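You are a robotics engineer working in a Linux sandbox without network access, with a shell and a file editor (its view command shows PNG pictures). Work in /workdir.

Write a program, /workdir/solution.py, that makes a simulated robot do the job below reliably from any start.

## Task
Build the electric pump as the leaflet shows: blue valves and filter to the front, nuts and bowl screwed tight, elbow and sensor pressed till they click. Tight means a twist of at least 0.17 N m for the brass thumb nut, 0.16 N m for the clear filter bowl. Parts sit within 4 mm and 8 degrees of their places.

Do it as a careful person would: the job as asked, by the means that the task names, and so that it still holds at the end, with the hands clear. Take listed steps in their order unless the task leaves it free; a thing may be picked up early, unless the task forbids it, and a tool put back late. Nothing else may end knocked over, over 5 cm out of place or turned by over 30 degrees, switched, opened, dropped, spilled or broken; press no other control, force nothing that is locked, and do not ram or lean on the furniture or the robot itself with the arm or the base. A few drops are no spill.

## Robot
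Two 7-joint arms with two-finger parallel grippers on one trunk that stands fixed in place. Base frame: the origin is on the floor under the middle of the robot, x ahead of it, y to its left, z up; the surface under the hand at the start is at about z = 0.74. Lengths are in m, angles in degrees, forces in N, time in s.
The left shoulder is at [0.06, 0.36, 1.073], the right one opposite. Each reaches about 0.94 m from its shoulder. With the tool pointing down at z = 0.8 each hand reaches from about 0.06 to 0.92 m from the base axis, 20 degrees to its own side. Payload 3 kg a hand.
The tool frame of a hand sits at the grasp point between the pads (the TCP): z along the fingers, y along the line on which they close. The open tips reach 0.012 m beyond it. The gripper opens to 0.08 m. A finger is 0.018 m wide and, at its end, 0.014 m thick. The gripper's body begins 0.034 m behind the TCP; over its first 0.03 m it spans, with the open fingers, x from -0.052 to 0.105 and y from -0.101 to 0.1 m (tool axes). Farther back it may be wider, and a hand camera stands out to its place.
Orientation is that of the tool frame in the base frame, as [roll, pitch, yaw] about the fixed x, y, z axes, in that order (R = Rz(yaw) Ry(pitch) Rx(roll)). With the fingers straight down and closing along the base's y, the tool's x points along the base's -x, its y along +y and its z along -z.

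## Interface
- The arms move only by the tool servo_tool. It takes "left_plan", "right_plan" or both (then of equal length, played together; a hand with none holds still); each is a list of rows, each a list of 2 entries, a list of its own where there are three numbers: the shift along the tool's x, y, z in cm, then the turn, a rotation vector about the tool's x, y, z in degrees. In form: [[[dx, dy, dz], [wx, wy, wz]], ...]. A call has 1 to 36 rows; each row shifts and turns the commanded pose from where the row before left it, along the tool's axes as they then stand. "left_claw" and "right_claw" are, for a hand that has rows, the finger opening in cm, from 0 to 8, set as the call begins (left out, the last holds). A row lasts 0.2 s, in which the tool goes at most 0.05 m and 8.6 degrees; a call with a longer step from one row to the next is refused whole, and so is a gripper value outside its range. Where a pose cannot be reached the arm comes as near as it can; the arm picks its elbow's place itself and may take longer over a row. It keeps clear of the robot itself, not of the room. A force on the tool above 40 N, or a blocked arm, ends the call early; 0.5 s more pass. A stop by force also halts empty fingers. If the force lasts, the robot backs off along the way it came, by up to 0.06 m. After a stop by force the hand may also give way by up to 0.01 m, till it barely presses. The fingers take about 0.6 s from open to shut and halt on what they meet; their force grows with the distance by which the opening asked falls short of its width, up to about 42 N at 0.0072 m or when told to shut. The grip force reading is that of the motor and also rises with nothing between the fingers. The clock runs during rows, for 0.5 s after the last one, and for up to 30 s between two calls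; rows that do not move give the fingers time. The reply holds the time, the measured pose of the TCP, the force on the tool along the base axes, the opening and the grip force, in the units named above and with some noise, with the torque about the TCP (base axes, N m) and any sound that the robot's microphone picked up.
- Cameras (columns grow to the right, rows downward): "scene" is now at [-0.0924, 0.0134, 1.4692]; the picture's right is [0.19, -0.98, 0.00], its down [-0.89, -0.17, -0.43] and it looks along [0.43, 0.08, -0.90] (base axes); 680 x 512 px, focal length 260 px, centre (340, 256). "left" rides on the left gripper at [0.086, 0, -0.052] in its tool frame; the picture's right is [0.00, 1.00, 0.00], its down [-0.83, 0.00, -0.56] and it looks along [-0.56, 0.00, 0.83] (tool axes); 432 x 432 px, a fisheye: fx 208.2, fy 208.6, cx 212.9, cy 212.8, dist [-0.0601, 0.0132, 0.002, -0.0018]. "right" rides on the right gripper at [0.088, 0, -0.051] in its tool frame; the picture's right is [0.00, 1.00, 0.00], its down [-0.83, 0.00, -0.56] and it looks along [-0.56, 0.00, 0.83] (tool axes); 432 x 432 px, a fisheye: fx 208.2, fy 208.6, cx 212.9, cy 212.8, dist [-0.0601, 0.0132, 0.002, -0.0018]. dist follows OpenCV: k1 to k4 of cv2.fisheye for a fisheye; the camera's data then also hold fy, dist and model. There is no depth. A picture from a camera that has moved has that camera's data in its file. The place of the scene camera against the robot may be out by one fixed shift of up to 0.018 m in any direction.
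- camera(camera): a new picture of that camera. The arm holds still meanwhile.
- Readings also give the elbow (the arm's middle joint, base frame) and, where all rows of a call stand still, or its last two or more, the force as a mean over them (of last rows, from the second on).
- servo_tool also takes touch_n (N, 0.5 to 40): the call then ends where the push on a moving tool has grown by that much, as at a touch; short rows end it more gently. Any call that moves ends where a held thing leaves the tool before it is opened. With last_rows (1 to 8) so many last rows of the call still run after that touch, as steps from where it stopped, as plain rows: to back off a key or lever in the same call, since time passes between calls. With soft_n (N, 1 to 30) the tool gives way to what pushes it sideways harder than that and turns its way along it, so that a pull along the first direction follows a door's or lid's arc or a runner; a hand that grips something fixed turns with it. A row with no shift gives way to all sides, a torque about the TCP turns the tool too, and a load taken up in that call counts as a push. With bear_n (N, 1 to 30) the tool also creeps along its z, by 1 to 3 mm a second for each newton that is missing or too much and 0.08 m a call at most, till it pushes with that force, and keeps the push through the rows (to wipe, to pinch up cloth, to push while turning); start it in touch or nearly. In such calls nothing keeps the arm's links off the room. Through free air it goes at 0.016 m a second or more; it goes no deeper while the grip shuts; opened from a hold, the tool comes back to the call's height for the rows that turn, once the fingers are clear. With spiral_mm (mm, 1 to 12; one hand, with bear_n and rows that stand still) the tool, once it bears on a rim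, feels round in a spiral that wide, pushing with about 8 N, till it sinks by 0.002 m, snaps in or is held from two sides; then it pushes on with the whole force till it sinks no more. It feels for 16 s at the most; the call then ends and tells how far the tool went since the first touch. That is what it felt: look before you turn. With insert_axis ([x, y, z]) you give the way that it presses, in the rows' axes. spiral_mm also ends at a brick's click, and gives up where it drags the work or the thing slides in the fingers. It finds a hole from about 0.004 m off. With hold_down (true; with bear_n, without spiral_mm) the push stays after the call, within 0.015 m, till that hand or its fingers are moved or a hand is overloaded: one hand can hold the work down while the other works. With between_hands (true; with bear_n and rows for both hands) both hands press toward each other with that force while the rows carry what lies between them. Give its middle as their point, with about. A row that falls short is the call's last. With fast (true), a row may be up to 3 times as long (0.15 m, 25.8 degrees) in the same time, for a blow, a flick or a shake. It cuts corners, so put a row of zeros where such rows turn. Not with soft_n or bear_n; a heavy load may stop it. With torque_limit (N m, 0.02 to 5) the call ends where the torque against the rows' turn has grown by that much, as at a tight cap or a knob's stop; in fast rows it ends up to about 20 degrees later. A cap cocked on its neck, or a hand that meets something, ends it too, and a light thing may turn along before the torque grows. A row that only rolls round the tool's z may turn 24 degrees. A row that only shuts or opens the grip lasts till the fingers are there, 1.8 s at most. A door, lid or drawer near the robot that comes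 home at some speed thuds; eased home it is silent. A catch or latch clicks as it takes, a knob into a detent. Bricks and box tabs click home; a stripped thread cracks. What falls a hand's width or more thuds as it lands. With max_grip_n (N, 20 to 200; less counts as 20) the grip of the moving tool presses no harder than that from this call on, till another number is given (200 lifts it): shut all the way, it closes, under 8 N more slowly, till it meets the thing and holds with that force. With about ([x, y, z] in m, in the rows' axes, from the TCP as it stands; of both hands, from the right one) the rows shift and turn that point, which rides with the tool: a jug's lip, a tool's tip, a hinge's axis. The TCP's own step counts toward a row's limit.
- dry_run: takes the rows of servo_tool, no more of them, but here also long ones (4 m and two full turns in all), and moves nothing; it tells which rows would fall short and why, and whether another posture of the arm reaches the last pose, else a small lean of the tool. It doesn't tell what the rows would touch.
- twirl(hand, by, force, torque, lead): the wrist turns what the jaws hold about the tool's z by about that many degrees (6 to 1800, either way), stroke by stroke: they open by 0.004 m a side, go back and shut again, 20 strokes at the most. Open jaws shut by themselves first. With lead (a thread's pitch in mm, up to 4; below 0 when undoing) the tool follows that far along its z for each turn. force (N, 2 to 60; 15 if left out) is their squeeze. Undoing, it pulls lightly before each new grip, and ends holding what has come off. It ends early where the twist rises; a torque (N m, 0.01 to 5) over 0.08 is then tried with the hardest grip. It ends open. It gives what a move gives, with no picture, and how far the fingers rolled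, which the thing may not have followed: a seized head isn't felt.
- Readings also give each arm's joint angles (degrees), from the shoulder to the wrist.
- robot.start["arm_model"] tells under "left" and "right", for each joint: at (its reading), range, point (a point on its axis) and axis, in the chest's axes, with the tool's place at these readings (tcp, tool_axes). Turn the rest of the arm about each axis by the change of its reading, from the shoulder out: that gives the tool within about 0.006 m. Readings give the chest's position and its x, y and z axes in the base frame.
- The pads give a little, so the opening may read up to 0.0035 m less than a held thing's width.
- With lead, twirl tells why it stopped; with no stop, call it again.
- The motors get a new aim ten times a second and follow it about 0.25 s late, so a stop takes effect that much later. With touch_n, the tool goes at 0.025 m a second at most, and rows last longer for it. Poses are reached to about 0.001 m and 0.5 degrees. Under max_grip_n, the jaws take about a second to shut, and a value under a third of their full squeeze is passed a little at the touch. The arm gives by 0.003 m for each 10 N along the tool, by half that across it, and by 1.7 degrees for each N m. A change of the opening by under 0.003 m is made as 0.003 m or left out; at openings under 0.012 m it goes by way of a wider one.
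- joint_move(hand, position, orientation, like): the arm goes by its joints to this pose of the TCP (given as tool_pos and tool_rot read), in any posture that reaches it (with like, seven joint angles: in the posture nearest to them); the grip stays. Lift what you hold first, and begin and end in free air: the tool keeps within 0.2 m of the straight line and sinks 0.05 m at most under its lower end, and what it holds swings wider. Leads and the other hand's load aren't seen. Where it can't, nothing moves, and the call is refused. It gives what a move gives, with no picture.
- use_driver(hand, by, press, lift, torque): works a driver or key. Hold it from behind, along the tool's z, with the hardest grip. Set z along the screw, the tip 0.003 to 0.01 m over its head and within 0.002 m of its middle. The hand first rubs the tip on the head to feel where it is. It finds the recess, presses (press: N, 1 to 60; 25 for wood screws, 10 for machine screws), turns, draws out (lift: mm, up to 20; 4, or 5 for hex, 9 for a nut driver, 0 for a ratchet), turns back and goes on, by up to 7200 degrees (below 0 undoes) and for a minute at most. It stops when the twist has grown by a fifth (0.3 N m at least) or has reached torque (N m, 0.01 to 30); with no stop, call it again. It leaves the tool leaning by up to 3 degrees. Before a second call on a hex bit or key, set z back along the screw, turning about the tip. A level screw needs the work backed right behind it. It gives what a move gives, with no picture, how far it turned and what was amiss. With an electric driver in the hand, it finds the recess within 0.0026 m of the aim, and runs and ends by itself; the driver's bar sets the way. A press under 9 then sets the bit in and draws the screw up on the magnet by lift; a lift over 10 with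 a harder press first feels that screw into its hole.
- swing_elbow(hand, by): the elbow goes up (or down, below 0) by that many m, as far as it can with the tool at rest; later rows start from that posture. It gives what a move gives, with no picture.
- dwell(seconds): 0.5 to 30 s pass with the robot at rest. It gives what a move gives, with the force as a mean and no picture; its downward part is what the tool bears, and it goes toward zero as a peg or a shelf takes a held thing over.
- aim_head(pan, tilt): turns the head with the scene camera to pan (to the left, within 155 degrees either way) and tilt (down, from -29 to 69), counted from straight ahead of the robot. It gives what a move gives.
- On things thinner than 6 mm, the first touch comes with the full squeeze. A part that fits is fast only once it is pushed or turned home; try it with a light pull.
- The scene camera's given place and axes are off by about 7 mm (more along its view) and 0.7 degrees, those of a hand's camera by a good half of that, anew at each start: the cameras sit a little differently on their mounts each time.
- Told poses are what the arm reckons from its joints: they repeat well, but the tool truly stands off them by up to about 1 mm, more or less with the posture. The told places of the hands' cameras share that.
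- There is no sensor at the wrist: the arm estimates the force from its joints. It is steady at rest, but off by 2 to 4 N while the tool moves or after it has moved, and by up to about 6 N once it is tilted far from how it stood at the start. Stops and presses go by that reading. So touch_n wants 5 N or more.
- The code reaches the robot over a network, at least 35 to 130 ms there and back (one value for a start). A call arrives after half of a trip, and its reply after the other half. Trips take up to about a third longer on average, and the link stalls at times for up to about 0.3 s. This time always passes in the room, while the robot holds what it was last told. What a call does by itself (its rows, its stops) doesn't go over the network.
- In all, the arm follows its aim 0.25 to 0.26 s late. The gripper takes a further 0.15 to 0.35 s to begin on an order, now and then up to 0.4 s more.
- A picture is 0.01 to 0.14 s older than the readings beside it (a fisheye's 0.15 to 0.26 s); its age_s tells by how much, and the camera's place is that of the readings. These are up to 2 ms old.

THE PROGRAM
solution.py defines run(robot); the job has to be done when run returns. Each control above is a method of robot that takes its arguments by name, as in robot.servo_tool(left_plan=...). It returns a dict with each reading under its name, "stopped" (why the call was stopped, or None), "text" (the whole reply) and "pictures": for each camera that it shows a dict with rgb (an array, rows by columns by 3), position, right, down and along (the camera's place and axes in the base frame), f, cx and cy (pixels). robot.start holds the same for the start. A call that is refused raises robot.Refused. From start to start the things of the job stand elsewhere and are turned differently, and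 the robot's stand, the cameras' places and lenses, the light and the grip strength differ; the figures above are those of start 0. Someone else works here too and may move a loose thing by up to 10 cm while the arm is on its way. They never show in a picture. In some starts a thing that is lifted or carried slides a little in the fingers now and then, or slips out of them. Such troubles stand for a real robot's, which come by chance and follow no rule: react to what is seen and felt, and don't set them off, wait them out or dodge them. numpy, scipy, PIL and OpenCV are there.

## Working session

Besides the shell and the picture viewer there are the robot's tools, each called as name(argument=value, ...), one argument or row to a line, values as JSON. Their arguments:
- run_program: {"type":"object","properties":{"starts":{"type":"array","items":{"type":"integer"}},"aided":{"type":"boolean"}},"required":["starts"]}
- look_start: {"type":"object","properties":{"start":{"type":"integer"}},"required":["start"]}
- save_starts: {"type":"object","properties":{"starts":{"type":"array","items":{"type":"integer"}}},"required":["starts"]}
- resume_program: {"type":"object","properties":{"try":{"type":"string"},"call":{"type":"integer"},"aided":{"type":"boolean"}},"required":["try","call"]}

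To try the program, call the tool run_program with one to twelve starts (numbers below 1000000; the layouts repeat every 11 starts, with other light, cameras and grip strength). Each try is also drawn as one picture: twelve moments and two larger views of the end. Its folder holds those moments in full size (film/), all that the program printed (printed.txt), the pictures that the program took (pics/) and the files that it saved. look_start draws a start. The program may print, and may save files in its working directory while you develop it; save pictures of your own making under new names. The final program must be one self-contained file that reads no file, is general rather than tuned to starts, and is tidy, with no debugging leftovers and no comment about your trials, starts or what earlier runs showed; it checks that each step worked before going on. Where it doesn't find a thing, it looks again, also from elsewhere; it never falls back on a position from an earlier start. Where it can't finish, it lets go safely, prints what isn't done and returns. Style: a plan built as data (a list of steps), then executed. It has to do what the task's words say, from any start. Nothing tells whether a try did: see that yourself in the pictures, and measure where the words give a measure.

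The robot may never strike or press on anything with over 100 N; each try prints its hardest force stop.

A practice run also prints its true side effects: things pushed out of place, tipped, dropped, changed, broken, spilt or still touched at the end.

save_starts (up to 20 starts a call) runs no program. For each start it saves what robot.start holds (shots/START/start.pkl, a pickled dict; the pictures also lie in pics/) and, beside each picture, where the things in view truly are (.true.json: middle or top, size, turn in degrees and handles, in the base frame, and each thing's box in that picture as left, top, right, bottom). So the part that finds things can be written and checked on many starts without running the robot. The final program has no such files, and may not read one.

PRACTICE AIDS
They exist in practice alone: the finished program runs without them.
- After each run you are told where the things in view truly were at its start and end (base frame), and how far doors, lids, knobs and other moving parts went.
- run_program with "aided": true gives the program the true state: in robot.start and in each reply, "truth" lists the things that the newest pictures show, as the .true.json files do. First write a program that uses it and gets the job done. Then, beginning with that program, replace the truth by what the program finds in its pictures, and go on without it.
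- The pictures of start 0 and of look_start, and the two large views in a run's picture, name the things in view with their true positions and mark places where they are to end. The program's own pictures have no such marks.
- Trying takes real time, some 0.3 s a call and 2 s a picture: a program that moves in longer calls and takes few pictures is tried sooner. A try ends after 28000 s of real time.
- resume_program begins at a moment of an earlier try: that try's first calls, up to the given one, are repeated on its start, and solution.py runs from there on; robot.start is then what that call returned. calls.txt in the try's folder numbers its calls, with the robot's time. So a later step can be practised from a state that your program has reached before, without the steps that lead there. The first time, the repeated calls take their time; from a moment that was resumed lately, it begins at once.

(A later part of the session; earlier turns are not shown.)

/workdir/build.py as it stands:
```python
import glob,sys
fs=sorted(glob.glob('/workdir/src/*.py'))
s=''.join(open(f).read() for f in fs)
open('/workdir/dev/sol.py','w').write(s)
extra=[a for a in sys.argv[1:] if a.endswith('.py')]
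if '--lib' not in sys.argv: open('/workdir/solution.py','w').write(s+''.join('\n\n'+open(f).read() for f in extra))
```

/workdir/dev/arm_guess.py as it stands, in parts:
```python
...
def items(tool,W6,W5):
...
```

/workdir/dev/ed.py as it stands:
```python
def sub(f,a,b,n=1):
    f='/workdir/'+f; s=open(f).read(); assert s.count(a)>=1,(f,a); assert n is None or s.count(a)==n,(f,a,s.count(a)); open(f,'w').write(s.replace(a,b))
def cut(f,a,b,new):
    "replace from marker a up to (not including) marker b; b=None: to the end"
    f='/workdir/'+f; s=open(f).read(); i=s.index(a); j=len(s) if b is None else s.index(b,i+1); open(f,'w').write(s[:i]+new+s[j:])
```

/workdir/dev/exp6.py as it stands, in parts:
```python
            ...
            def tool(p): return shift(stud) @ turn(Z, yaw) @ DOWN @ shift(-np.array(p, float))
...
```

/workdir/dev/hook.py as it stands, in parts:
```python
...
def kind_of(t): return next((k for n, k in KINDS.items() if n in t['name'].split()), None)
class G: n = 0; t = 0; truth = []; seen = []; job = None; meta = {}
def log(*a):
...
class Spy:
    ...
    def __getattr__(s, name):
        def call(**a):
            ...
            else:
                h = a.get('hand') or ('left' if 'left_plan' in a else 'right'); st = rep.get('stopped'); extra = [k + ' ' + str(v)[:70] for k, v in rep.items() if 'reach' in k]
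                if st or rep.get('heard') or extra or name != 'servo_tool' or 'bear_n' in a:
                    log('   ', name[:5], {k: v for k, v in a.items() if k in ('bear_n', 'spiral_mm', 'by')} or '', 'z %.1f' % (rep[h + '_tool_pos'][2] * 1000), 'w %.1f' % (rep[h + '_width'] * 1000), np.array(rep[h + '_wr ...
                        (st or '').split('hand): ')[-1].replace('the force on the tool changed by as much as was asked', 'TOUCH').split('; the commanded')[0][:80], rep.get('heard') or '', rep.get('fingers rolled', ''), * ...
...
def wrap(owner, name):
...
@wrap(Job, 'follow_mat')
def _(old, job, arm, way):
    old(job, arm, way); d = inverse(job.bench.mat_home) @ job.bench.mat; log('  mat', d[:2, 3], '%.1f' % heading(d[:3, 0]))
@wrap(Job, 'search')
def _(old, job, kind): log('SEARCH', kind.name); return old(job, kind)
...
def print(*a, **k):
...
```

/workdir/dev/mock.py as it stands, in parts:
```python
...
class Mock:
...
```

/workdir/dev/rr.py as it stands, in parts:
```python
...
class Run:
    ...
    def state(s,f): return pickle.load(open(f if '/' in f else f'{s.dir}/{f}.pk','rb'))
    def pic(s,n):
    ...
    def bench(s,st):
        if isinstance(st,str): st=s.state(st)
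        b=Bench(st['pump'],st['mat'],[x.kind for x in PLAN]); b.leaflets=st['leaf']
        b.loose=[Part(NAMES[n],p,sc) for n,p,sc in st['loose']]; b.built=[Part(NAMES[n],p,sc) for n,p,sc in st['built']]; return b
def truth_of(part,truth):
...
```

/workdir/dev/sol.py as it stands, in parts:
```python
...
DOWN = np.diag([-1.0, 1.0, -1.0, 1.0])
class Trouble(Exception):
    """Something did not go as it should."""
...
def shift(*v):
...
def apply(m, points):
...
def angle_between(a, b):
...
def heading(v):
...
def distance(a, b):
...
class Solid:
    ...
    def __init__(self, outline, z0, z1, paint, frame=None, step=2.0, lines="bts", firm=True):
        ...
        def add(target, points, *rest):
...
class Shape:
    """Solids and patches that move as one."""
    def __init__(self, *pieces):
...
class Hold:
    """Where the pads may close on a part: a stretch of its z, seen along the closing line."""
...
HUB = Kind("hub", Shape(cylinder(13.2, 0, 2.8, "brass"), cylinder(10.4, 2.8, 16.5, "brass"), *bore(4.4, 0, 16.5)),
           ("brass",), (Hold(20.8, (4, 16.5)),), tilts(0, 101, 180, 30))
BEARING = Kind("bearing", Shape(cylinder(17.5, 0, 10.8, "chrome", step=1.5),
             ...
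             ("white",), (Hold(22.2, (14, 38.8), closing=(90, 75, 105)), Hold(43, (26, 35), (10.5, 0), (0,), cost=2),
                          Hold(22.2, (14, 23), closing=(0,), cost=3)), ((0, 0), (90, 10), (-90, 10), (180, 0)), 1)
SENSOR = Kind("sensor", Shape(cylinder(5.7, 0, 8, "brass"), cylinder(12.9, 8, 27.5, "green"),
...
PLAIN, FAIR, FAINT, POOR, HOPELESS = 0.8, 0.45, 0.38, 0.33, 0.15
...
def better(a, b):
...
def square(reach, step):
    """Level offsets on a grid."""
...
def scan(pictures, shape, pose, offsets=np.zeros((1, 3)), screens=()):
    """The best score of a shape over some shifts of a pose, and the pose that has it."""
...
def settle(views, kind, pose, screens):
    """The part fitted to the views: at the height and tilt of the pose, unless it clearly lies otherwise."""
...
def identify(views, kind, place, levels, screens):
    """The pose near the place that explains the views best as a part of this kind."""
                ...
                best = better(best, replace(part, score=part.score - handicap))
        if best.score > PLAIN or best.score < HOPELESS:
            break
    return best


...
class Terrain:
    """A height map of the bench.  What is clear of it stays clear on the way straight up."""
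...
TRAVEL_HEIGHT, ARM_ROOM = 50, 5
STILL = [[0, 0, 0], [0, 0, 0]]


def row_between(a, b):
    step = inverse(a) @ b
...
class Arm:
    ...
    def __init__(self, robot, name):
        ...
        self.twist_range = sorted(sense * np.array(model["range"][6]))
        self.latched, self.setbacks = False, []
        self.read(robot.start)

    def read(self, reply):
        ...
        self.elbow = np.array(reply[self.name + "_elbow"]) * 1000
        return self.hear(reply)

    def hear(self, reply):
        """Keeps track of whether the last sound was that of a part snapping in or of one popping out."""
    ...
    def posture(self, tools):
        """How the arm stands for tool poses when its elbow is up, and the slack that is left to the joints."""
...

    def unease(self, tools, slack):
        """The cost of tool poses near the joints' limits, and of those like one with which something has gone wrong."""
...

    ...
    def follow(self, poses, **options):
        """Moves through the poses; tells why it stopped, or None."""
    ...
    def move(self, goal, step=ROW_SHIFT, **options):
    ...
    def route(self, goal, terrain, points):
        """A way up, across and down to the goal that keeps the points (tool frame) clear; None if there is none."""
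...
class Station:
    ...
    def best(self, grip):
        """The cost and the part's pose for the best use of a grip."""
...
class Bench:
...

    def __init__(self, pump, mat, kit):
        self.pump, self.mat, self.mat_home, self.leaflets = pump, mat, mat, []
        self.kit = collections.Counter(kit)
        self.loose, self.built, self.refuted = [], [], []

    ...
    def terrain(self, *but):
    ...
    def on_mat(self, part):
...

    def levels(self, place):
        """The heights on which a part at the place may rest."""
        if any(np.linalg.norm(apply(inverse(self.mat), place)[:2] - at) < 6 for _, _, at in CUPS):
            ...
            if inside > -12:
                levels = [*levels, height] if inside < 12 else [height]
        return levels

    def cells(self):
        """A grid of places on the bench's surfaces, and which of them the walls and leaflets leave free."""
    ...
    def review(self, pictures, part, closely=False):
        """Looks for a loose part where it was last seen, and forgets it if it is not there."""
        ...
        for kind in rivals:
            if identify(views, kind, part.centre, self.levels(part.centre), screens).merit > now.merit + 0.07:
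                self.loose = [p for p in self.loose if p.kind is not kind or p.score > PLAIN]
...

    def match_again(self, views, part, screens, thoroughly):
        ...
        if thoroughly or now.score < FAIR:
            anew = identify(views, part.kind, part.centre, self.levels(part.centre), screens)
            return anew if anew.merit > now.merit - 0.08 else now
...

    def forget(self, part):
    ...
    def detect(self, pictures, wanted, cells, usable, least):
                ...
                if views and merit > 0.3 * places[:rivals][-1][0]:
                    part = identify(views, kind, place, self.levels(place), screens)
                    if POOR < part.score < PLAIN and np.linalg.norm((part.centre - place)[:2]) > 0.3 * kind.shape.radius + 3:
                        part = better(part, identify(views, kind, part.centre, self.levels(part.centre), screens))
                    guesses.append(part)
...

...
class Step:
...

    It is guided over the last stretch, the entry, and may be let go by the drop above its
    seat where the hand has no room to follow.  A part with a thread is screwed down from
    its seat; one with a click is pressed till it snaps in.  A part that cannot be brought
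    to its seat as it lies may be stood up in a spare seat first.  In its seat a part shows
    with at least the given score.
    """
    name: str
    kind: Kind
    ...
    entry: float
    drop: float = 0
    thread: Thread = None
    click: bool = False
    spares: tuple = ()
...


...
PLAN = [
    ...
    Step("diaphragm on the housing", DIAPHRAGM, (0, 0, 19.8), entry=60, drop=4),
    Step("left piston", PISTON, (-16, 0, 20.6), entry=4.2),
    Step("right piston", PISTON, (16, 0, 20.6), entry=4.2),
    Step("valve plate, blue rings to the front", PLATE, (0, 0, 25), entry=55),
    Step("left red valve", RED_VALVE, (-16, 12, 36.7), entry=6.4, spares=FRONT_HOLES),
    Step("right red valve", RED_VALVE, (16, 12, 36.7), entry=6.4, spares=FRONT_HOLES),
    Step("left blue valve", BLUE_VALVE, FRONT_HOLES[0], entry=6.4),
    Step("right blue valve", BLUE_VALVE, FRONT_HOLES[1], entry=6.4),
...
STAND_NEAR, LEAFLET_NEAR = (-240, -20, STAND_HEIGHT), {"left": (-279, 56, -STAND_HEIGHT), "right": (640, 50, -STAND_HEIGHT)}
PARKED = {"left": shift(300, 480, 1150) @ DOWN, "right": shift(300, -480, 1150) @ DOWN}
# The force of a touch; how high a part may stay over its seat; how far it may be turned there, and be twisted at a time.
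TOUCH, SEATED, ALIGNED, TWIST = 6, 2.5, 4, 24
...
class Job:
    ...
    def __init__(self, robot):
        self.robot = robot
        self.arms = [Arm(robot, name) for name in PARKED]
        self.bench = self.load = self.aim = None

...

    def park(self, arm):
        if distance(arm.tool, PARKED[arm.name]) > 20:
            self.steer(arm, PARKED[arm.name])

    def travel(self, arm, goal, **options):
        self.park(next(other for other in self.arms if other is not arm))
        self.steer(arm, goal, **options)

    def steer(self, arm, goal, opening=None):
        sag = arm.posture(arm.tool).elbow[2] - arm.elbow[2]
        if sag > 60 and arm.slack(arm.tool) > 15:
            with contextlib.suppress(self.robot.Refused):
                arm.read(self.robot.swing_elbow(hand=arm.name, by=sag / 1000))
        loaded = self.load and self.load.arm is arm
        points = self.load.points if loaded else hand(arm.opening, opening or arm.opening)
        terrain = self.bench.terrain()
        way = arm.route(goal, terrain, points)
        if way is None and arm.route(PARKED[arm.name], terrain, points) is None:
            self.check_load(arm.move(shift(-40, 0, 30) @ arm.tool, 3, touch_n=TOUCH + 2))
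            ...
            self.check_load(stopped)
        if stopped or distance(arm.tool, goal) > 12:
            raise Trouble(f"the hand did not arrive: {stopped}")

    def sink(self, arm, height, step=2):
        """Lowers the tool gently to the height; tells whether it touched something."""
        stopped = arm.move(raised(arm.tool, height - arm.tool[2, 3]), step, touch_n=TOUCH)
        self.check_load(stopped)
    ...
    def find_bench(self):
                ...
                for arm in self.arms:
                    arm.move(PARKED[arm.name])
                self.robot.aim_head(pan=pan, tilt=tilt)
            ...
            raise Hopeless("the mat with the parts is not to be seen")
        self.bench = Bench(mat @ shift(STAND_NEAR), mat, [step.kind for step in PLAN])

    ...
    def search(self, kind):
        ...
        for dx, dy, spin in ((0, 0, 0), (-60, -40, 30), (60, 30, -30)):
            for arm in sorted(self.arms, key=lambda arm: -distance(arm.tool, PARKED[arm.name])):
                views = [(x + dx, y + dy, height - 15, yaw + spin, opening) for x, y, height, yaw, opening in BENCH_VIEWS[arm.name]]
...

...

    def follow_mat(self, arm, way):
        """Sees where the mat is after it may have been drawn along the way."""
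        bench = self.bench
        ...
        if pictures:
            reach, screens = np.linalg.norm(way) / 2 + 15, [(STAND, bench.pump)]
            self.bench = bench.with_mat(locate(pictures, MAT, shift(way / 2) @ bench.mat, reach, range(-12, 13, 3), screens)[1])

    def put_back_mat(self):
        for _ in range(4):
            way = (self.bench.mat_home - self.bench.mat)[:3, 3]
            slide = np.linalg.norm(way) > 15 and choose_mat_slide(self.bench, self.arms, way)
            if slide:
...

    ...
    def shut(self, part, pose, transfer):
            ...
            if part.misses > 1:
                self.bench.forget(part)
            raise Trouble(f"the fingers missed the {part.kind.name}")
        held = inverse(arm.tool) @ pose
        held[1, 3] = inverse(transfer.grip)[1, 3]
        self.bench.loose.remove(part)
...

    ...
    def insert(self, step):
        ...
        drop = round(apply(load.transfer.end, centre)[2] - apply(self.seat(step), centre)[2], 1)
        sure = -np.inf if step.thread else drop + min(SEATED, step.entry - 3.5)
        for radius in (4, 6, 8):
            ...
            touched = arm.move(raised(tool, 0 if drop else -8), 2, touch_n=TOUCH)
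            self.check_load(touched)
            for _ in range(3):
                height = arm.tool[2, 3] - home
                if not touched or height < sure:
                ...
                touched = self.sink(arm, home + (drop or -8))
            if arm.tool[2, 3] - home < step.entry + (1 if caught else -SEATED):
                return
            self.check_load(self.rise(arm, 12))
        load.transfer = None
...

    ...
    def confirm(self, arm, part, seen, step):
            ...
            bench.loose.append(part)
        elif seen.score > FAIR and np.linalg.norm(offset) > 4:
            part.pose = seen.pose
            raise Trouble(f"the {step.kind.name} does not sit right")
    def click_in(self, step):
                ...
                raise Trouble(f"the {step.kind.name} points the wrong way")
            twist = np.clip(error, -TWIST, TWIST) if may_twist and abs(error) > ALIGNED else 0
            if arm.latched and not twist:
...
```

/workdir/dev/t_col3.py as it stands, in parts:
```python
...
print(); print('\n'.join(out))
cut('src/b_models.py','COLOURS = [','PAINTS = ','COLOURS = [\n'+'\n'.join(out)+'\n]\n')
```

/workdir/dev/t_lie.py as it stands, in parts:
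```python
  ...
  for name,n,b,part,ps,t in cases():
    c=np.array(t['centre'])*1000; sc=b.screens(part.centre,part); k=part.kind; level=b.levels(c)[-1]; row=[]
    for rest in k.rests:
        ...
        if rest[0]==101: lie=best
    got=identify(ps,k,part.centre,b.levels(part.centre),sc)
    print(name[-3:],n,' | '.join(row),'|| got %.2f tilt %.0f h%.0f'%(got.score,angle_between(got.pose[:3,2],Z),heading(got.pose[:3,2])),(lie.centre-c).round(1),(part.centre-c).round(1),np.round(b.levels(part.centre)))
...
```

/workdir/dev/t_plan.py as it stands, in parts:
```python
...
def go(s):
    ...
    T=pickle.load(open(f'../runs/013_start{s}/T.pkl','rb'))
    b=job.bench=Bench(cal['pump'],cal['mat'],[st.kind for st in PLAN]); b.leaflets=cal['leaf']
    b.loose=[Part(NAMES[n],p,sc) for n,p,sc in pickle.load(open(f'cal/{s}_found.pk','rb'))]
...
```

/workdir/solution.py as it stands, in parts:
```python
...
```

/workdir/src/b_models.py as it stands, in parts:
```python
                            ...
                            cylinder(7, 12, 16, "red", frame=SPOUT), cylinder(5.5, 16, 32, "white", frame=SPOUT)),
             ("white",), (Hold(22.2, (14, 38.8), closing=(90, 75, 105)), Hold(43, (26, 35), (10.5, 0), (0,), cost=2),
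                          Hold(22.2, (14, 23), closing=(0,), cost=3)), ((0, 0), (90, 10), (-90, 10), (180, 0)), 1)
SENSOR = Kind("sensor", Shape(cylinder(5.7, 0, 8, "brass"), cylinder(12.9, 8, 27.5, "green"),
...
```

```bash
cd /workdir; cp -r src /tmp/src_ctx8; cat > /tmp/e1.py <<'EOF'
import sys; sys.path.insert(0,'/workdir/dev')
from ed import *
sub('src/b_models.py','(90, 10), (-90, 10)','(90, -10), (-90, 10)')
sub('src/b_models.py','Hold(20.8, (4, 16.5))','Hold(20.8, (7.5, 16.5))')
sub('src/c_vision2.py','''        if best.score > PLAIN or best.score < HOPELESS:
            break
    return best
''','''        if not 0 < best.score < PLAIN:
            return best
    _, pose = scan(views[:4], kind.shape, best.pose, square(kind.shape.radius, max(step, reach / 6)), screens)
    return better(best, settle(views, kind, pose, screens)) if distance(pose, best.pose) > reach / 2 else best
''')
sub('src/g_bench.py','''    def __init__(self, pump, mat, kit):''','''    def __init__(self, pump, mat, steps):''')
sub('src/g_bench.py','''        self.kit = collections.Counter(kit)
''','''        self.kit = collections.Counter(step.kind for step in steps)
        self.seats = [(step.kind, seat) for step in steps for seat in (step.seat, *step.spares)]
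''')
sub('src/g_bench.py','''    def levels(self, place):
        """The heights on which a part at the place may rest."""''','''    def levels(self, kind, place):
        """The heights on which a part of this kind may rest at the place."""''')
sub('src/g_bench.py','''                levels = [*levels, height] if inside < 12 else [height]
        return levels
''','''                levels = [*levels, height] if inside < 12 else [height]
        seats = [apply(self.pump, seat) for other, seat in self.seats if other is kind]
        return levels + [seat[2] for seat in seats if np.linalg.norm((seat - place)[:2]) < 8]
''')
sub('src/g_bench.py','identify(views, kind, part.centre, self.levels(part.centre), screens).merit','identify(views, kind, part.centre, self.levels(kind, part.centre), screens).merit')
sub('src/g_bench.py','identify(views, part.kind, part.centre, self.levels(part.centre), screens)','identify(views, part.kind, part.centre, self.levels(part.kind, part.centre), screens)')
sub('src/g_bench.py','identify(views, kind, place, self.levels(place), screens)','identify(views, kind, place, self.levels(kind, place), screens)')
sub('src/g_bench.py','identify(views, kind, part.centre, self.levels(part.centre), screens))','identify(views, kind, part.centre, self.levels(kind, part.centre), screens))')
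sub('src/i_job.py','[step.kind for step in PLAN])','PLAN)')

sub('src/h_plan.py','''    It is guided over the last stretch, the entry, and may be let go by the drop above its
    seat where the hand has no room to follow.  A part with a thread is screwed down from
    its seat; one with a click is pressed till it snaps in.  A part that cannot be brought
    to its seat as it lies may be stood up in a spare seat first.  In its seat a part shows
    with at least the given score.
''','''    It is guided over the last stretch, the entry, and may be let go by the drop above its
    seat where the hand has no room to follow.  If it sticks higher up by more than the
    leeway, it will not slide home.  A part with a thread is screwed down from its seat; one
    with a click is pressed till it snaps in.  A part that cannot be brought to its seat as
    it lies may be stood up in a spare seat first.  In its seat a part shows with at least
    the given score.
''')
sub('src/h_plan.py','''    drop: float = 0
''','''    drop: float = 0
    leeway: float = 10
''')
sub('src/h_plan.py','entry=4.2)','entry=4.2, leeway=1.3)',2)
sub('src/h_plan.py','entry=6.4,','entry=6.4, leeway=3.2,',2)
sub('src/h_plan.py','entry=6.4)','entry=6.4, leeway=3.2)',2)

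sub('src/e_arm.py','''STILL = [[0, 0, 0], [0, 0, 0]]
''','''STILL = [[0, 0, 0], [0, 0, 0]]
# Where a hand waits, seen from its shoulder, and the joint angles that it is to have there.
PARKING, PARKING_JOINTS = (275, 0, 305), (0, -39, 0, 108, 0, 111, 0)
''')
sub('src/e_arm.py','''        self.latched, self.setbacks = False, []
''','''        self.parking = shift(self.shoulder + PARKING) @ DOWN
        self.latched, self.setbacks = False, []
''')
sub('src/e_arm.py','''        return self.hear(reply)

    def hear''','''        self.upper_twist = reply[self.name + "_joint angles"][2]
        return self.hear(reply)

    def hear''')
sub('src/e_arm.py','''    def unease(self''','''    def askew(self):
        """Whether the joints have strayed far from the posture that is reckoned with."""
        return abs(self.upper_twist) > 65 or self.posture(self.tool).elbow[2] - self.elbow[2] > 60

    def straighten(self):
        """Goes by the joints to the parking place and its posture."""
        angles = Rotation.from_matrix(self.parking[:3, :3]).as_euler("xyz", degrees=True)
        with contextlib.suppress(self.robot.Refused):
            self.read(self.robot.joint_move(hand=self.name, position=(self.parking[:3, 3] / 1000).tolist(),
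                                            orientation=angles.tolist(), like=list(PARKING_JOINTS)))

    def unease(self''')

sub('src/i_job.py','''PARKED = {"left": shift(300, 480, 1150) @ DOWN, "right": shift(300, -480, 1150) @ DOWN}
''','')
sub('src/i_job.py','for name in PARKED]','for name in ("left", "right")]')
cut('src/i_job.py','    def park(self, arm):','        loaded = self.load and','''    def park(self, arm):
        if distance(arm.tool, arm.parking) > 20:
            self.steer(arm, arm.parking)
        if abs(arm.upper_twist) > 25:
            arm.straighten()
            self.check_load()

    def travel(self, arm, goal, **options):
        self.park(next(other for other in self.arms if other is not arm))
        if arm.askew() and distance(arm.tool, goal) > 100:
            self.park(arm)
        self.steer(arm, goal, **options)

    def steer(self, arm, goal, opening=None):
''')
sub('src/i_job.py','arm.route(PARKED[arm.name], terrain','arm.route(arm.parking, terrain')
sub('src/i_job.py','''        if stopped or distance(arm.tool, goal) > 12:
''','''        if stopped or distance(arm.tool, goal) > 12:
            self.rise(arm, 320, touch_n=20)
            if arm.tool[2, 3] > terrain.table + 300:
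                arm.straighten()
            self.check_load()
''')
sub('src/i_job.py','arm.move(PARKED[arm.name])','arm.move(arm.parking)')
sub('src/i_job.py','-distance(arm.tool, PARKED[arm.name])','-distance(arm.tool, arm.parking)')
sub('src/i_job.py','''    def follow_mat(self, arm, way):
        """Sees where the mat is after it may have been drawn along the way."""''','''    def follow_mat(self, arm, way=0 * X):
        """Sees where the mat is after it may have been drawn along the way, or pushed about."""''')
sub('src/i_job.py','np.linalg.norm(way) / 2 + 15','np.linalg.norm(way) / 2 + 40')
sub('src/i_job.py','''    def put_back_mat(self):
''','''    def put_back_mat(self):
        with contextlib.suppress(self.robot.Refused):
            self.follow_mat(self.arms[1])
''')
sub('src/i_job.py','''                self.bench.forget(part)
            raise Trouble(f"the fingers missed''','''                self.bench.forget(part)
            if self.bench.on_mat(part):
                self.follow_mat(arm)
            raise Trouble(f"the fingers missed''')
sub('src/i_job.py','drop + min(SEATED, step.entry - 3.5)','drop + min(SEATED, 0.7 * step.leeway)')
sub('src/i_job.py','''            self.check_load(touched)
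            for _ in range(3):''','''            self.check_load(touched)
            first = arm.tool[2, 3]
            for _ in range(3):''')
sub('src/i_job.py','''            if arm.tool[2, 3] - home < step.entry + (1 if caught else -SEATED):
                return
''','''            if (arm.tool[2, 3] - home < min(drop + step.leeway, step.entry + (1 if caught else -SEATED))
                    or caught and first - arm.tool[2, 3] > step.entry / 2 + 0.8):
                return
''')
sub('src/i_job.py','''        elif seen.score > FAIR and np.linalg.norm(offset) > 4:
''','''        elif seen.score > FAIR and not step.click and max(offset[2] - min(step.leeway, 4), np.hypot(*offset[:2]) - 3.5) > 1.5:
''')
EOF
python3 /tmp/e1.py; sed -i 's/\[st.kind for st in PLAN\]/PLAN/; s/\[x.kind for x in PLAN\]/PLAN/' dev/t_det.py dev/t_plan.py dev/rr.py; sed -i 's/b.levels(c)/b.levels(k,c)/; s/b.levels(part.centre)/b.levels(part.kind,part.centre)/' dev/t_lie.py; python3 build.py --lib; grep -n PARKED dev/sol.py dev/t_plan.py; cat dev/t_plan.py; cat dev/t_det.py; cat dev/t_rev.py
```

```text
"""plans all steps on a layout with a kinematic stand-in and perfect sight"""
from util import *
import os, sol, time, sys, mock, io, contextlib
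NAMES={k.name:k for k in KINDS.values()}
def go(s):
    rob=mock.Mock(0); job=Job(rob); cal=pickle.load(open(f'cal/{s}.pk','rb'))
    T=pickle.load(open(f'../runs/013_start{s}/T.pkl','rb'))
    b=job.bench=Bench(cal['pump'],cal['mat'],PLAN); b.leaflets=cal['leaf']
    b.loose=[Part(NAMES[n],p,sc) for n,p,sc in pickle.load(open(f'cal/{s}_found.pk','rb'))]
    for p in b.loose:
        t=[t for t in T if kind_of(t) is p.kind and np.linalg.norm(np.array(t['centre'])*1000-p.centre)<12]
        if t and t[0]['tilt']==0 and p.kind is not SENSOR and p.kind is not ELBOW: p.pose=pose_of(t[0]); p.pose[2,3]=t[0]['foot_top_z'][0]*1000+b.pump[2,3]-841
        elif t and t[0]['tilt']==101:
            r=resting_poses(p.kind,101,0); p.pose=shift(*t[0]['centre'][:2],0)@shift(*(np.array(t[0]['centre'][:2])*999),b.mat[2,3]+8)@r[(s*5)%12]
    Arm.look=lambda self:None; Job.search=lambda *a:False; Bench.review=lambda *a,**k:None; Bench.update=lambda *a,**k:None; sol.see_held=lambda p,k,h:h
    Job.inspect=lambda self,arm,part,step:(self.look_aside(arm,arm.tool),Part(step.kind,self.bench.pump@shift(step.seat)))[1]
    out=[]; g0=Job.grasp; sv=rob.servo_tool
    class J(Job):
        def slide(self,part,sl):
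            out.append('SLIDE %s %s %s c%.0f lean %.0f'%(part.kind.name,sl.arm.name,(sl.way@b.pump[:3,:2]).round(),sl.cost,angle_between(sl.tool[:3,2],-Z))); Job.slide(self,part,sl)
        def grasp(self,part,tr):
            arm=tr.arm; rob.width=tr.width; a,e=tr.start@tr.grip,tr.end@tr.grip
            out.append('%s%s%.0f(%.0f,%.0f)%s'%(part.kind.name.split()[-1][:3],arm.name[0].upper(),tr.cost,angle_between(a[:3,2],-Z),angle_between(e[:3,2],-Z),'' if tr.step in PLAN else '>%s'%apply(inverse(b.pump),tr.end[:3,3])[:2].round()))
            g0(self,part,tr)
        def insert(self,step):
            Job.insert(self,step); a=self.load.arm
            if not step.drop: a.move(raised(a.tool,8))
        def set_down(self):
            e=self.load.transfer.end if self.load.transfer else None; Job.set_down(self)
            if e is not None: self.bench.loose[-1].pose=e
        def slide_mat(self,sl):
            out.append('MAT %s %s'%(sl.arm.name,sl.way.round())); Job.slide_mat(self,sl)
        def follow_mat(self,arm,way): self.bench=self.bench.with_mat(shift(way)@self.bench.mat)
    job.__class__=J
    def servo(**a):
        for h in ('left','right'):
            if a.get(h+'_claw')==0: a[h+'_claw']=rob.width/10-.1
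        r=sv(**a); r['heard']='snap' if a.get('bear_n',0)>=20 else None; r['stopped']=None
        for arm in job.arms: r[arm.name+'_elbow']=[0,0,2]
        return r
    rob.servo_tool=servo; rob.twirl=lambda **a:dict(rob.state,**{'fingers rolled':2400,'stopped':'twist'})
    t0=time.process_time()
    for st in PLAN:
        if not any(p.kind is st.kind for p in job.bench.loose): out.append('NO '+st.name); continue
        t=time.process_time(); f=io.StringIO()
        with contextlib.redirect_stdout(f):
            try: job.carry_out(st)
            except Hopeless as e: out.append('HOPELESS '+st.name); job.load=None
        if os.environ.get("V"): print(s%11, st.name, "%.0f"%(time.process_time()-t), out[-3:], f.getvalue()[-200:], flush=True)
        if f.getvalue(): out.append(str(collections.Counter(f.getvalue().strip().split('\n'))))
        if time.process_time()-t>10: out.append('cpu%.0f'%(time.process_time()-t))
    job.withdraw()
    print(s%11,'cpu %.0f'%(time.process_time()-t0),'t',rob.state['t'],' '.join(out),flush=True)
if __name__=='__main__':
    import multiprocessing as mp
    with mp.Pool(2,maxtasksperchild=1) as P: P.map(go,[308+int(a) for a in sys.argv[1:]] or range(308,319),1)
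from util import *
import sys, time
def go(s):
    cal=pickle.load(open(f'cal/{s}.pk','rb')); T=[t for t in pickle.load(open(f'../runs/013_start{s}/T.pkl','rb')) if kind_of(t)]
    b=Bench(cal['pump'],cal['mat'],PLAN); b.leaflets=cal['leaf']; P=survey(s); t0=time.process_time(); b.update(P); out=[]
    for p in b.loose:
        t=min(T,key=lambda t:np.linalg.norm(np.array(t['centre'])*1000-p.centre)); e=np.linalg.norm(np.array(t['centre'])*1000-p.centre); tilt=angle_between(p.pose[:3,2],Z)
        if p.kind.two_faced: tilt=min(tilt,180-tilt); t=dict(t,tilt=min(t['tilt'],180-t['tilt']))
        if kind_of(t) is not p.kind or e>3.5 or abs(tilt-t['tilt'])>8 or t['tilt']>0: out.append(f"{p.kind.name}{'' if kind_of(t) is p.kind else '='+t['name']} e{e:.0f} tilt {tilt:.0f}/{t['tilt']} s{p.score:.2f}")
    print(s%11,'cpu %.0f'%(time.process_time()-t0),'missing',[k.name for k in b.missing()],out,flush=True)
    pickle.dump([(p.kind.name,p.pose,p.score) for p in b.loose],open(f'cal/{s}_found.pk','wb'))
if __name__=='__main__':
    import multiprocessing as mp
    with mp.Pool(2) as P: P.map(go,[308+int(a) for a in sys.argv[1:]] or range(308,319),1)
from rr import *
import sys
def go(name):
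    r=Run(name); out=[]
    for f in r.tags('review'):
        st=r.state(f); b=r.bench(st); part=b.loose[st['part']]; ps=[r.pic(n) for n in st['pics']]; t=truth_of(part,ps[-1].truth)
        if not t or t['tilt']>0 or np.linalg.norm(np.array(t['centre'])*1000-part.centre)>12 or part.pose[2,2]<.99: continue
        c=np.array(t['centre'])*1000; sc=b.screens(part.centre,part); views=best_views(ps,part.centre,sc,4); k=part.kind
        pose=part.pose.copy(); pose=raised(pose,t['foot_top_z'][0]*1000+b.pump[2,3]-841-apply(pose,k.shape.corners)[:,2].min()); z0=pose[2,3]
        row=[]
        for spread,re in (([3,3,0,0,0,8],(4,2.5,1.5)),([2,2,3,0,0,5],(2.5,1.5)),([2,2,3,10,10,5],(2.5,1.5))):
            pose=refine(views,k.shape,pose,spread,re,sc); row+=[scan(views,k.shape,pose,screens=sc)[0],*(apply(pose,k.shape.centre)-c)[:2],pose[2,3]-z0,angle_between(pose[:3,2],Z)]
        out.append((name,ps[0].hand,k.name,row))
    return out
if __name__=='__main__':
    import multiprocessing as mp
    with mp.Pool(2) as P: R=sum(P.map(go,sys.argv[1:]),[])
    A=np.array([r[3] for r in R]).reshape(-1,3,5)
    for v in range(3): print(v,'lateral rms',np.sqrt((A[:,v,1:3]**2).sum(1).mean()).round(2),'gain max',np.sort(A[:,v,0]-A[:,0,0])[-5:].round(2))
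    for key in sorted({r[:2] for r in R}):
        m=[r[:2]==key for r in R]; print(key,sum(m),'fixed',A[m,0,1:3].mean(0),A[m,0,1:3].std(0),'dz',A[m,1,3].mean().round(1),A[m,1,3].std().round(1))
    for key in sorted({r[2] for r in R}):
        m=[r[2]==key for r in R]; print(key,sum(m),'score',A[m,0,0].round(2),'dz',A[m,1,3].round(1),'tilt',A[m,2,4].round())
```

```bash
cd /workdir/dev; export OMP_NUM_THREADS=1 OPENBLAS_NUM_THREADS=1; sed -i 's/def follow_mat(self,arm,way):/def follow_mat(self,arm,way=0*X):/' t_plan.py; sed -i 's/def _(old, job, arm, way):/def _(old, job, arm, way=0 * X):/' hook.py; time python3 t_det.py; cat > t_433.py <<'EOF'
from rr import *
import mock
r=Run('021_start433'); st=r.state('s0158_review'); b=r.bench(st); part=b.loose[st['part']]; pics=[r.pic(n) for n in st['pics']]
b.review(pics,part,True); print(part.centre,part.score)
r=Run('021_start438'); st=r.state('s0277_review'); b=r.bench(st); part=b.loose[st['part']]; pics=[r.pic(n) for n in st['pics']]
b.review(pics,part,True); print(part.centre,part.score,truth_of(part,pics[-1].truth)['centre'])
r=Run('021_start429'); st=r.state('s0438_review'); b=r.bench(st); part=b.loose[st['part']]; pics=[r.pic(n) for n in st['pics']]
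b.review(pics,part,True); print(part.centre,part.score,truth_of(part,pics[-1].truth)['centre']); pose=part.pose
b=r.bench('s0416_choose'); next(p for p in b.loose if p.kind is ELBOW).pose=pose
job=Job(mock.Mock(0)); p,m=choose(b,job.arms,PLAN[-2]); lean=lambda t: round(angle_between(t[:3, 2], -Z)); print(p.kind.name,m.cost,m.width,lean(m.start@m.grip),lean(m.end@m.grip),m.step)
EOF
python3 t_433.py
```

```text
0 cpu 39 missing [] ['piston e4 tilt 0/0 s0.85', 'sensor=white hose elbow e52 tilt 0/90 s0.64', 'blue valve e2 tilt 101/101 s0.60', 'elbow e3 tilt 90/90 s0.55']
1 cpu 44 missing [] ['filter e4 tilt 0/0 s0.75']
3 cpu 32 missing [] ['piston e4 tilt 0/13 s0.67', 'bowl e4 tilt 4/0 s0.66', 'blue valve e7 tilt 0/101 s0.65']
2 cpu 40 missing [] []
5 cpu 32 missing [] ['hub e2 tilt 30/33 s0.66', 'filter e5 tilt 0/0 s0.64', 'bearing e2 tilt 20/24 s0.41']
4 cpu 35 missing [] ['hub e4 tilt 0/0 s0.68']
6 cpu 34 missing [] ['red valve e2 tilt 101/101 s0.62']
7 cpu 34 missing [] ['sensor=white hose elbow e65 tilt 0/0 s0.62']
9 cpu 32 missing [] ['sensor=white hose elbow e66 tilt 0/0 s0.66', 'red valve e0 tilt 101/101 s0.59']
8 cpu 34 missing [] ['red valve e2 tilt 0/101 s0.67', 'sensor=brass thumb nut e66 tilt 0/0 s0.65', 'elbow=red outlet valve e72 tilt 90/0 s0.50']
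10 cpu 36 missing [] ['diaphragm e4 tilt 0/0 s0.85', 'piston e6 tilt 0/0 s0.79']
[618.23 291.7  748.66] 0.9580103140867052
[681.64 124.81 885.43] 0.7039812163306078 [0.681, 0.126, 0.886]
[ 452.73 -183.63  756.62] 0.5685823819233655 [0.454, -0.182, 0.757]
real	3m35.964s
user	6m33.254s
sys	0m0.321s
Traceback (most recent call last):
  File "/workdir/dev/t_433.py", line 10, in <module>
    job=Job(mock.Mock(0)); p,m=choose(b,job.arms,PLAN[-2]); lean=lambda t: round(angle_between(t[:3, 2], -Z)); print(p.kind.name,m.cost,m.width,lean(m.start@m.grip),lean(m.end@m.grip),m.step)
                                                                                                                                        ^^^^^^^
AttributeError: 'Slide' object has no attribute 'width'
```

```bash
cd /workdir/dev; export OMP_NUM_THREADS=1 OPENBLAS_NUM_THREADS=1; cat > t_433.py <<'EOF'
from rr import *
import mock,time
r=Run('021_start429'); st=r.state('s0438_review'); b=r.bench(st); part=b.loose[st['part']]; pics=[r.pic(n) for n in st['pics']]
b.review(pics,part,True); pose=part.pose
b=r.bench('s0416_choose'); e=next(p for p in b.loose if p.kind is ELBOW); e.pose=pose; s=next(p for p in b.loose if p.kind is SENSOR)
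job=Job(mock.Mock(0)); lean=lambda t: round(angle_between(t[:3, 2], -Z))
def show(m):
    if isinstance(m,Slide): print('slide',m.cost,m.way,lean(m.tool))
    elif m: print('take',m.arm.name,m.cost,m.width,lean(m.start@m.grip),lean(m.end@m.grip),m.step,m.end[2,:3])
    else: print(None)
p,m=choose(b,job.arms,PLAN[-2]); print(p and p.kind.name); show(m)
print(taking_cost(job.arms,ELBOW,pose,b.terrain(e)),taking_cost(job.arms,ELBOW,pose,b.terrain(e,s)))
b.loose.remove(s); show(choose_transfer(b,job.arms,e,PLAN[-2]))
for t in (b.terrain(e),Terrain(b.pump,[(Shape(MAT.pieces[0]),b.mat)])):
  for stn in stations_at(job.arms,ELBOW,pose,t):
    g=stn.grips; ok=np.flatnonzero(np.isfinite(stn.costs.min(1))); c=np.array([stn.best(i)[0]+g.costs[i] for i in ok])
    print(stn.arm.name,len(ok),[(g.widths[i],round(heading(g.poses[i][:3,1])),round(angle_between(g.poses[i][:3,2],-Z)),round(x,1)) for x,i in sorted(zip(c,ok))[:6]])
EOF
python3 t_433.py
```

```text
elbow
slide 7.612744833565717 [10.82 33.29  0.  ] 0
inf inf
None
left 0 []
right 0 []
left 27 [(np.float64(22.2), 180, 90, np.float64(8.6)), (np.float64(22.2), 180, 90, np.float64(8.6)), (np.float64(22.2), 180, 90, np.float64(9.2)), (np.float64(22.2), 180, 90, np.float64(9.2)), (np.float64(22.2), 180, 80, np.float64(9.6)), (np.float64(22.2), 180, 90, np.float64(9.8))]
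right 30 [(np.float64(22.2), 0, 80, np.float64(9.3)), (np.float64(22.2), 180, 80, np.float64(9.5)), (np.float64(22.2), 0, 80, np.float64(9.9)), (np.float64(22.2), 180, 80, np.float64(10.1)), (np.float64(22.2), 0, 80, np.float64(10.5)), (np.float64(22.2), 180, 80, np.float64(10.7))]
```

```bash
cd /workdir; export OMP_NUM_THREADS=1 OPENBLAS_NUM_THREADS=1; cat > /tmp/e1.py <<'EOF'
import sys; sys.path.insert(0,'/workdir/dev')
from ed import *
sub('src/b_models.py','''Hold(43, (26, 35), (10.5, 0), (0,), cost=2),
                          Hold(22.2, (14, 23), closing=(0,), cost=3)), ((0, 0)''','''Hold(22.2, (14, 23), closing=(0,), cost=3),
                          Hold(44, (26, 35), (10.8, 0), (10, -10), cost=2)), ((0, 0)''')
EOF
python3 /tmp/e1.py; python3 build.py --lib; cd dev; python3 t_433.py
```

```text
sensor
take left 14.992046049188902 26 30 30 None [0. 0. 1.]
inf 2.9416758526349462
take left 18.285310047095763 44.0 30 60 None [0. 0. 1.]
left 249 [(np.float64(44.0), -170, 90, np.float64(4.3)), (np.float64(44.0), -170, 90, np.float64(4.4)), (np.float64(44.0), -170, 90, np.float64(4.4)), (np.float64(44.0), -170, 90, np.float64(4.5)), (np.float64(44.0), -170, 90, np.float64(4.5)), (np.float64(44.0), -170, 90, np.float64(4.7))]
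right 309 [(np.float64(44.0), 10, 80, np.float64(5.8)), (np.float64(44.0), 10, 90, np.float64(5.8)), (np.float64(44.0), 10, 80, np.float64(5.9)), (np.float64(44.0), 10, 90, np.float64(5.9)), (np.float64(44.0), 10, 80, np.float64(5.9)), (np.float64(44.0), 10, 90, np.float64(5.9))]
left 276 [(np.float64(44.0), -170, 90, np.float64(4.3)), (np.float64(44.0), -170, 90, np.float64(4.4)), (np.float64(44.0), -170, 90, np.float64(4.4)), (np.float64(44.0), -170, 90, np.float64(4.4)), (np.float64(44.0), -170, 90, np.float64(4.5)), (np.float64(44.0), -170, 90, np.float64(4.5))]
right 339 [(np.float64(44.0), 10, 80, np.float64(5.4)), (np.float64(44.0), 10, 80, np.float64(5.4)), (np.float64(44.0), 10, 80, np.float64(5.4)), (np.float64(44.0), 10, 80, np.float64(5.5)), (np.float64(44.0), 10, 80, np.float64(5.5)), (np.float64(44.0), 10, 80, np.float64(5.5))]
```

```bash
cd /workdir/dev; export OMP_NUM_THREADS=1 OPENBLAS_NUM_THREADS=1; timeout 560 python3 t_plan.py 0 8 3 1 | cut -c1-1200
```

```text
8 cpu 73 t 754.3 hubR3(0,0) beaR6(0,0) houR8(10,10) diaR5(10,10) pisR5(0,0) pisR7(20,20) plaR3(0,0) valL4(0,0) valR35(13,9)>[   4. -108.] valR16(11,90)>[-16. -12.] valR4(0,0) valR4(0,0) valL5(10,10) heaL4(10,10) nutL5(0,0) nutL6(0,0) filL1(0,0) bowL1(0,0) elbR19(30,60)>[216. -15.] elbL2(0,0) senL3(0,0)
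0 cpu 82 t 782.6 hubR3(0,0) beaR6(0,0) cpu11 houL15(50,50) diaL5(10,10) pisL5(0,0) pisR20(40,40)>[   4. -116.] pisR5(0,0) plaR5(0,0) valL4(0,0) valL4(0,0) valL4(0,0) valL17(11,90) heaL3(10,10) nutL5(0,0) nutL5(0,0) filL1(0,0) bowL1(0,0) senL15(30,30)>[ -80. -116.] elbL19(30,60)>[214.   0.] elbL1(0,0) cpu27 senR6(20,20)
1 cpu 64 t 709.9 hubL3(0,0) beaL15(10,10) houL7(10,10) MAT right [-50.  -0.  -0.] diaL8(20,20) pisL5(0,0) pisL5(10,10) plaL14(10,10) valL4(0,0) valL4(0,0) valL4(0,0) valL5(0,0) heaL3(10,10) nutL5(0,0) nutL5(0,0) filR2(10,10) bowR7(0,0)>[208. -32.] bowL1(0,0) elbL1(0,0) senL5(10,10) MAT right [50.  0.  0.]
3 cpu 110 t 724.2 hubR3(0,0) SLIDE bearing right [-70.  -7.] c22 lean 17 beaR16(40,40) cpu27 houL8(10,10) diaR5(10,10) pisR7(10,10) SLIDE piston left [ 21. -28.] c13 lean 14 pisR13(20,20) cpu32 plaR3(0,0) valL4(0,0) valL4(0,0) valL4(0,0) valL17(11,90) heaL2(0,0) nutL6(0,0) nutR5(0,0) filR1(0,0) bowR1(0,0) elbL4(20,20) senR4(10,10)/workdir/dev/sol.py:1098: UserWarning: Gimbal lock detected. Setting third angle to zero since it is not possible to uniquely determine all angles.
  return self.read(self.robot.servo_tool(**options))
/workdir/dev/sol.py:1098: UserWarning: Gimbal lock detected. Setting third angle to zero since it is not possible to uniquely determine all angles.
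  return self.read(self.robot.servo_tool(**options))
/workdir/dev/sol.py:1098: UserWarning: Gimbal lock detected. Setting third angle to zero since it is not possible to uniquely determine all angles.
  return self.read(self.robot.servo_tool(**options))
```

```bash
cd /workdir; export OMP_NUM_THREADS=1 OPENBLAS_NUM_THREADS=1; cat > /tmp/e1.py <<'EOF'
import sys; sys.path.insert(0,'/workdir/dev')
from ed import *
sub('src/i_job.py','if may_twist and abs(error) > ALIGNED else 0','if may_twist and abs(error) > ALIGNED + 3 * arm.latched else 0')
sub('dev/hook.py',"""@wrap(Job, 'search')""","""@wrap(Job, 'shut')
def _(old, job, part, pose, transfer):
    G.shut = transfer.width
    try: old(job, part, pose, transfer)
    finally: G.shut = None
@wrap(Job, 'search')""")
sub('dev/hook.py',"job = None; meta = {}","job = None; meta = {}; shut = None")
sub('dev/hook.py',"""                if st or rep.get('heard') or""","""                if G.shut and a.get(h + '_claw') == 0 and not -4 < rep[h + '_width'] * 1000 - G.shut < 2: log('    SHUT', rep[h + '_width'], G.shut)
                if name == 'joint_move' or abs(rep[h + '_joint angles'][2]) > 90: log('    JOINTS', h, np.array(rep[h + '_joint angles']).round())
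                if st or rep.get('heard') or""")
sub('dev/hook.py',"for k, v in a.items() if k in ('bear_n', 'spiral_mm', 'by')}","for k, v in a.items() if k in ('bear_n', 'spiral_mm', 'by', 'torque_limit')}")
sub('dev/hook.py',"or 'bear_n' in a:","or 'bear_n' in a or 'torque_limit' in a:")
sub('dev/hook.py',"[k + ' ' + str(v)[:70] for k","['REACH ' + str(v)[:70] for k")
EOF
python3 /tmp/e1.py; python3 build.py dev/hook.py; python3 -c "
import ast,sys
src=open('dev/sol.py').read(); hook=open('dev/hook.py').read()
def names(s): 
    out=set()
    for n in ast.parse(s).body:
        if isinstance(n,(ast.FunctionDef,ast.ClassDef)): out.add(n.name)
        elif isinstance(n,ast.Assign):
            for t in n.targets: out|={x.id for x in ast.walk(t) if isinstance(x,ast.Name)}
    return out
print(names(src)&names(hook))"; python3 -m pyflakes solution.py 2>/dev/null | head
```

```text
{'run', 'Job'}
```

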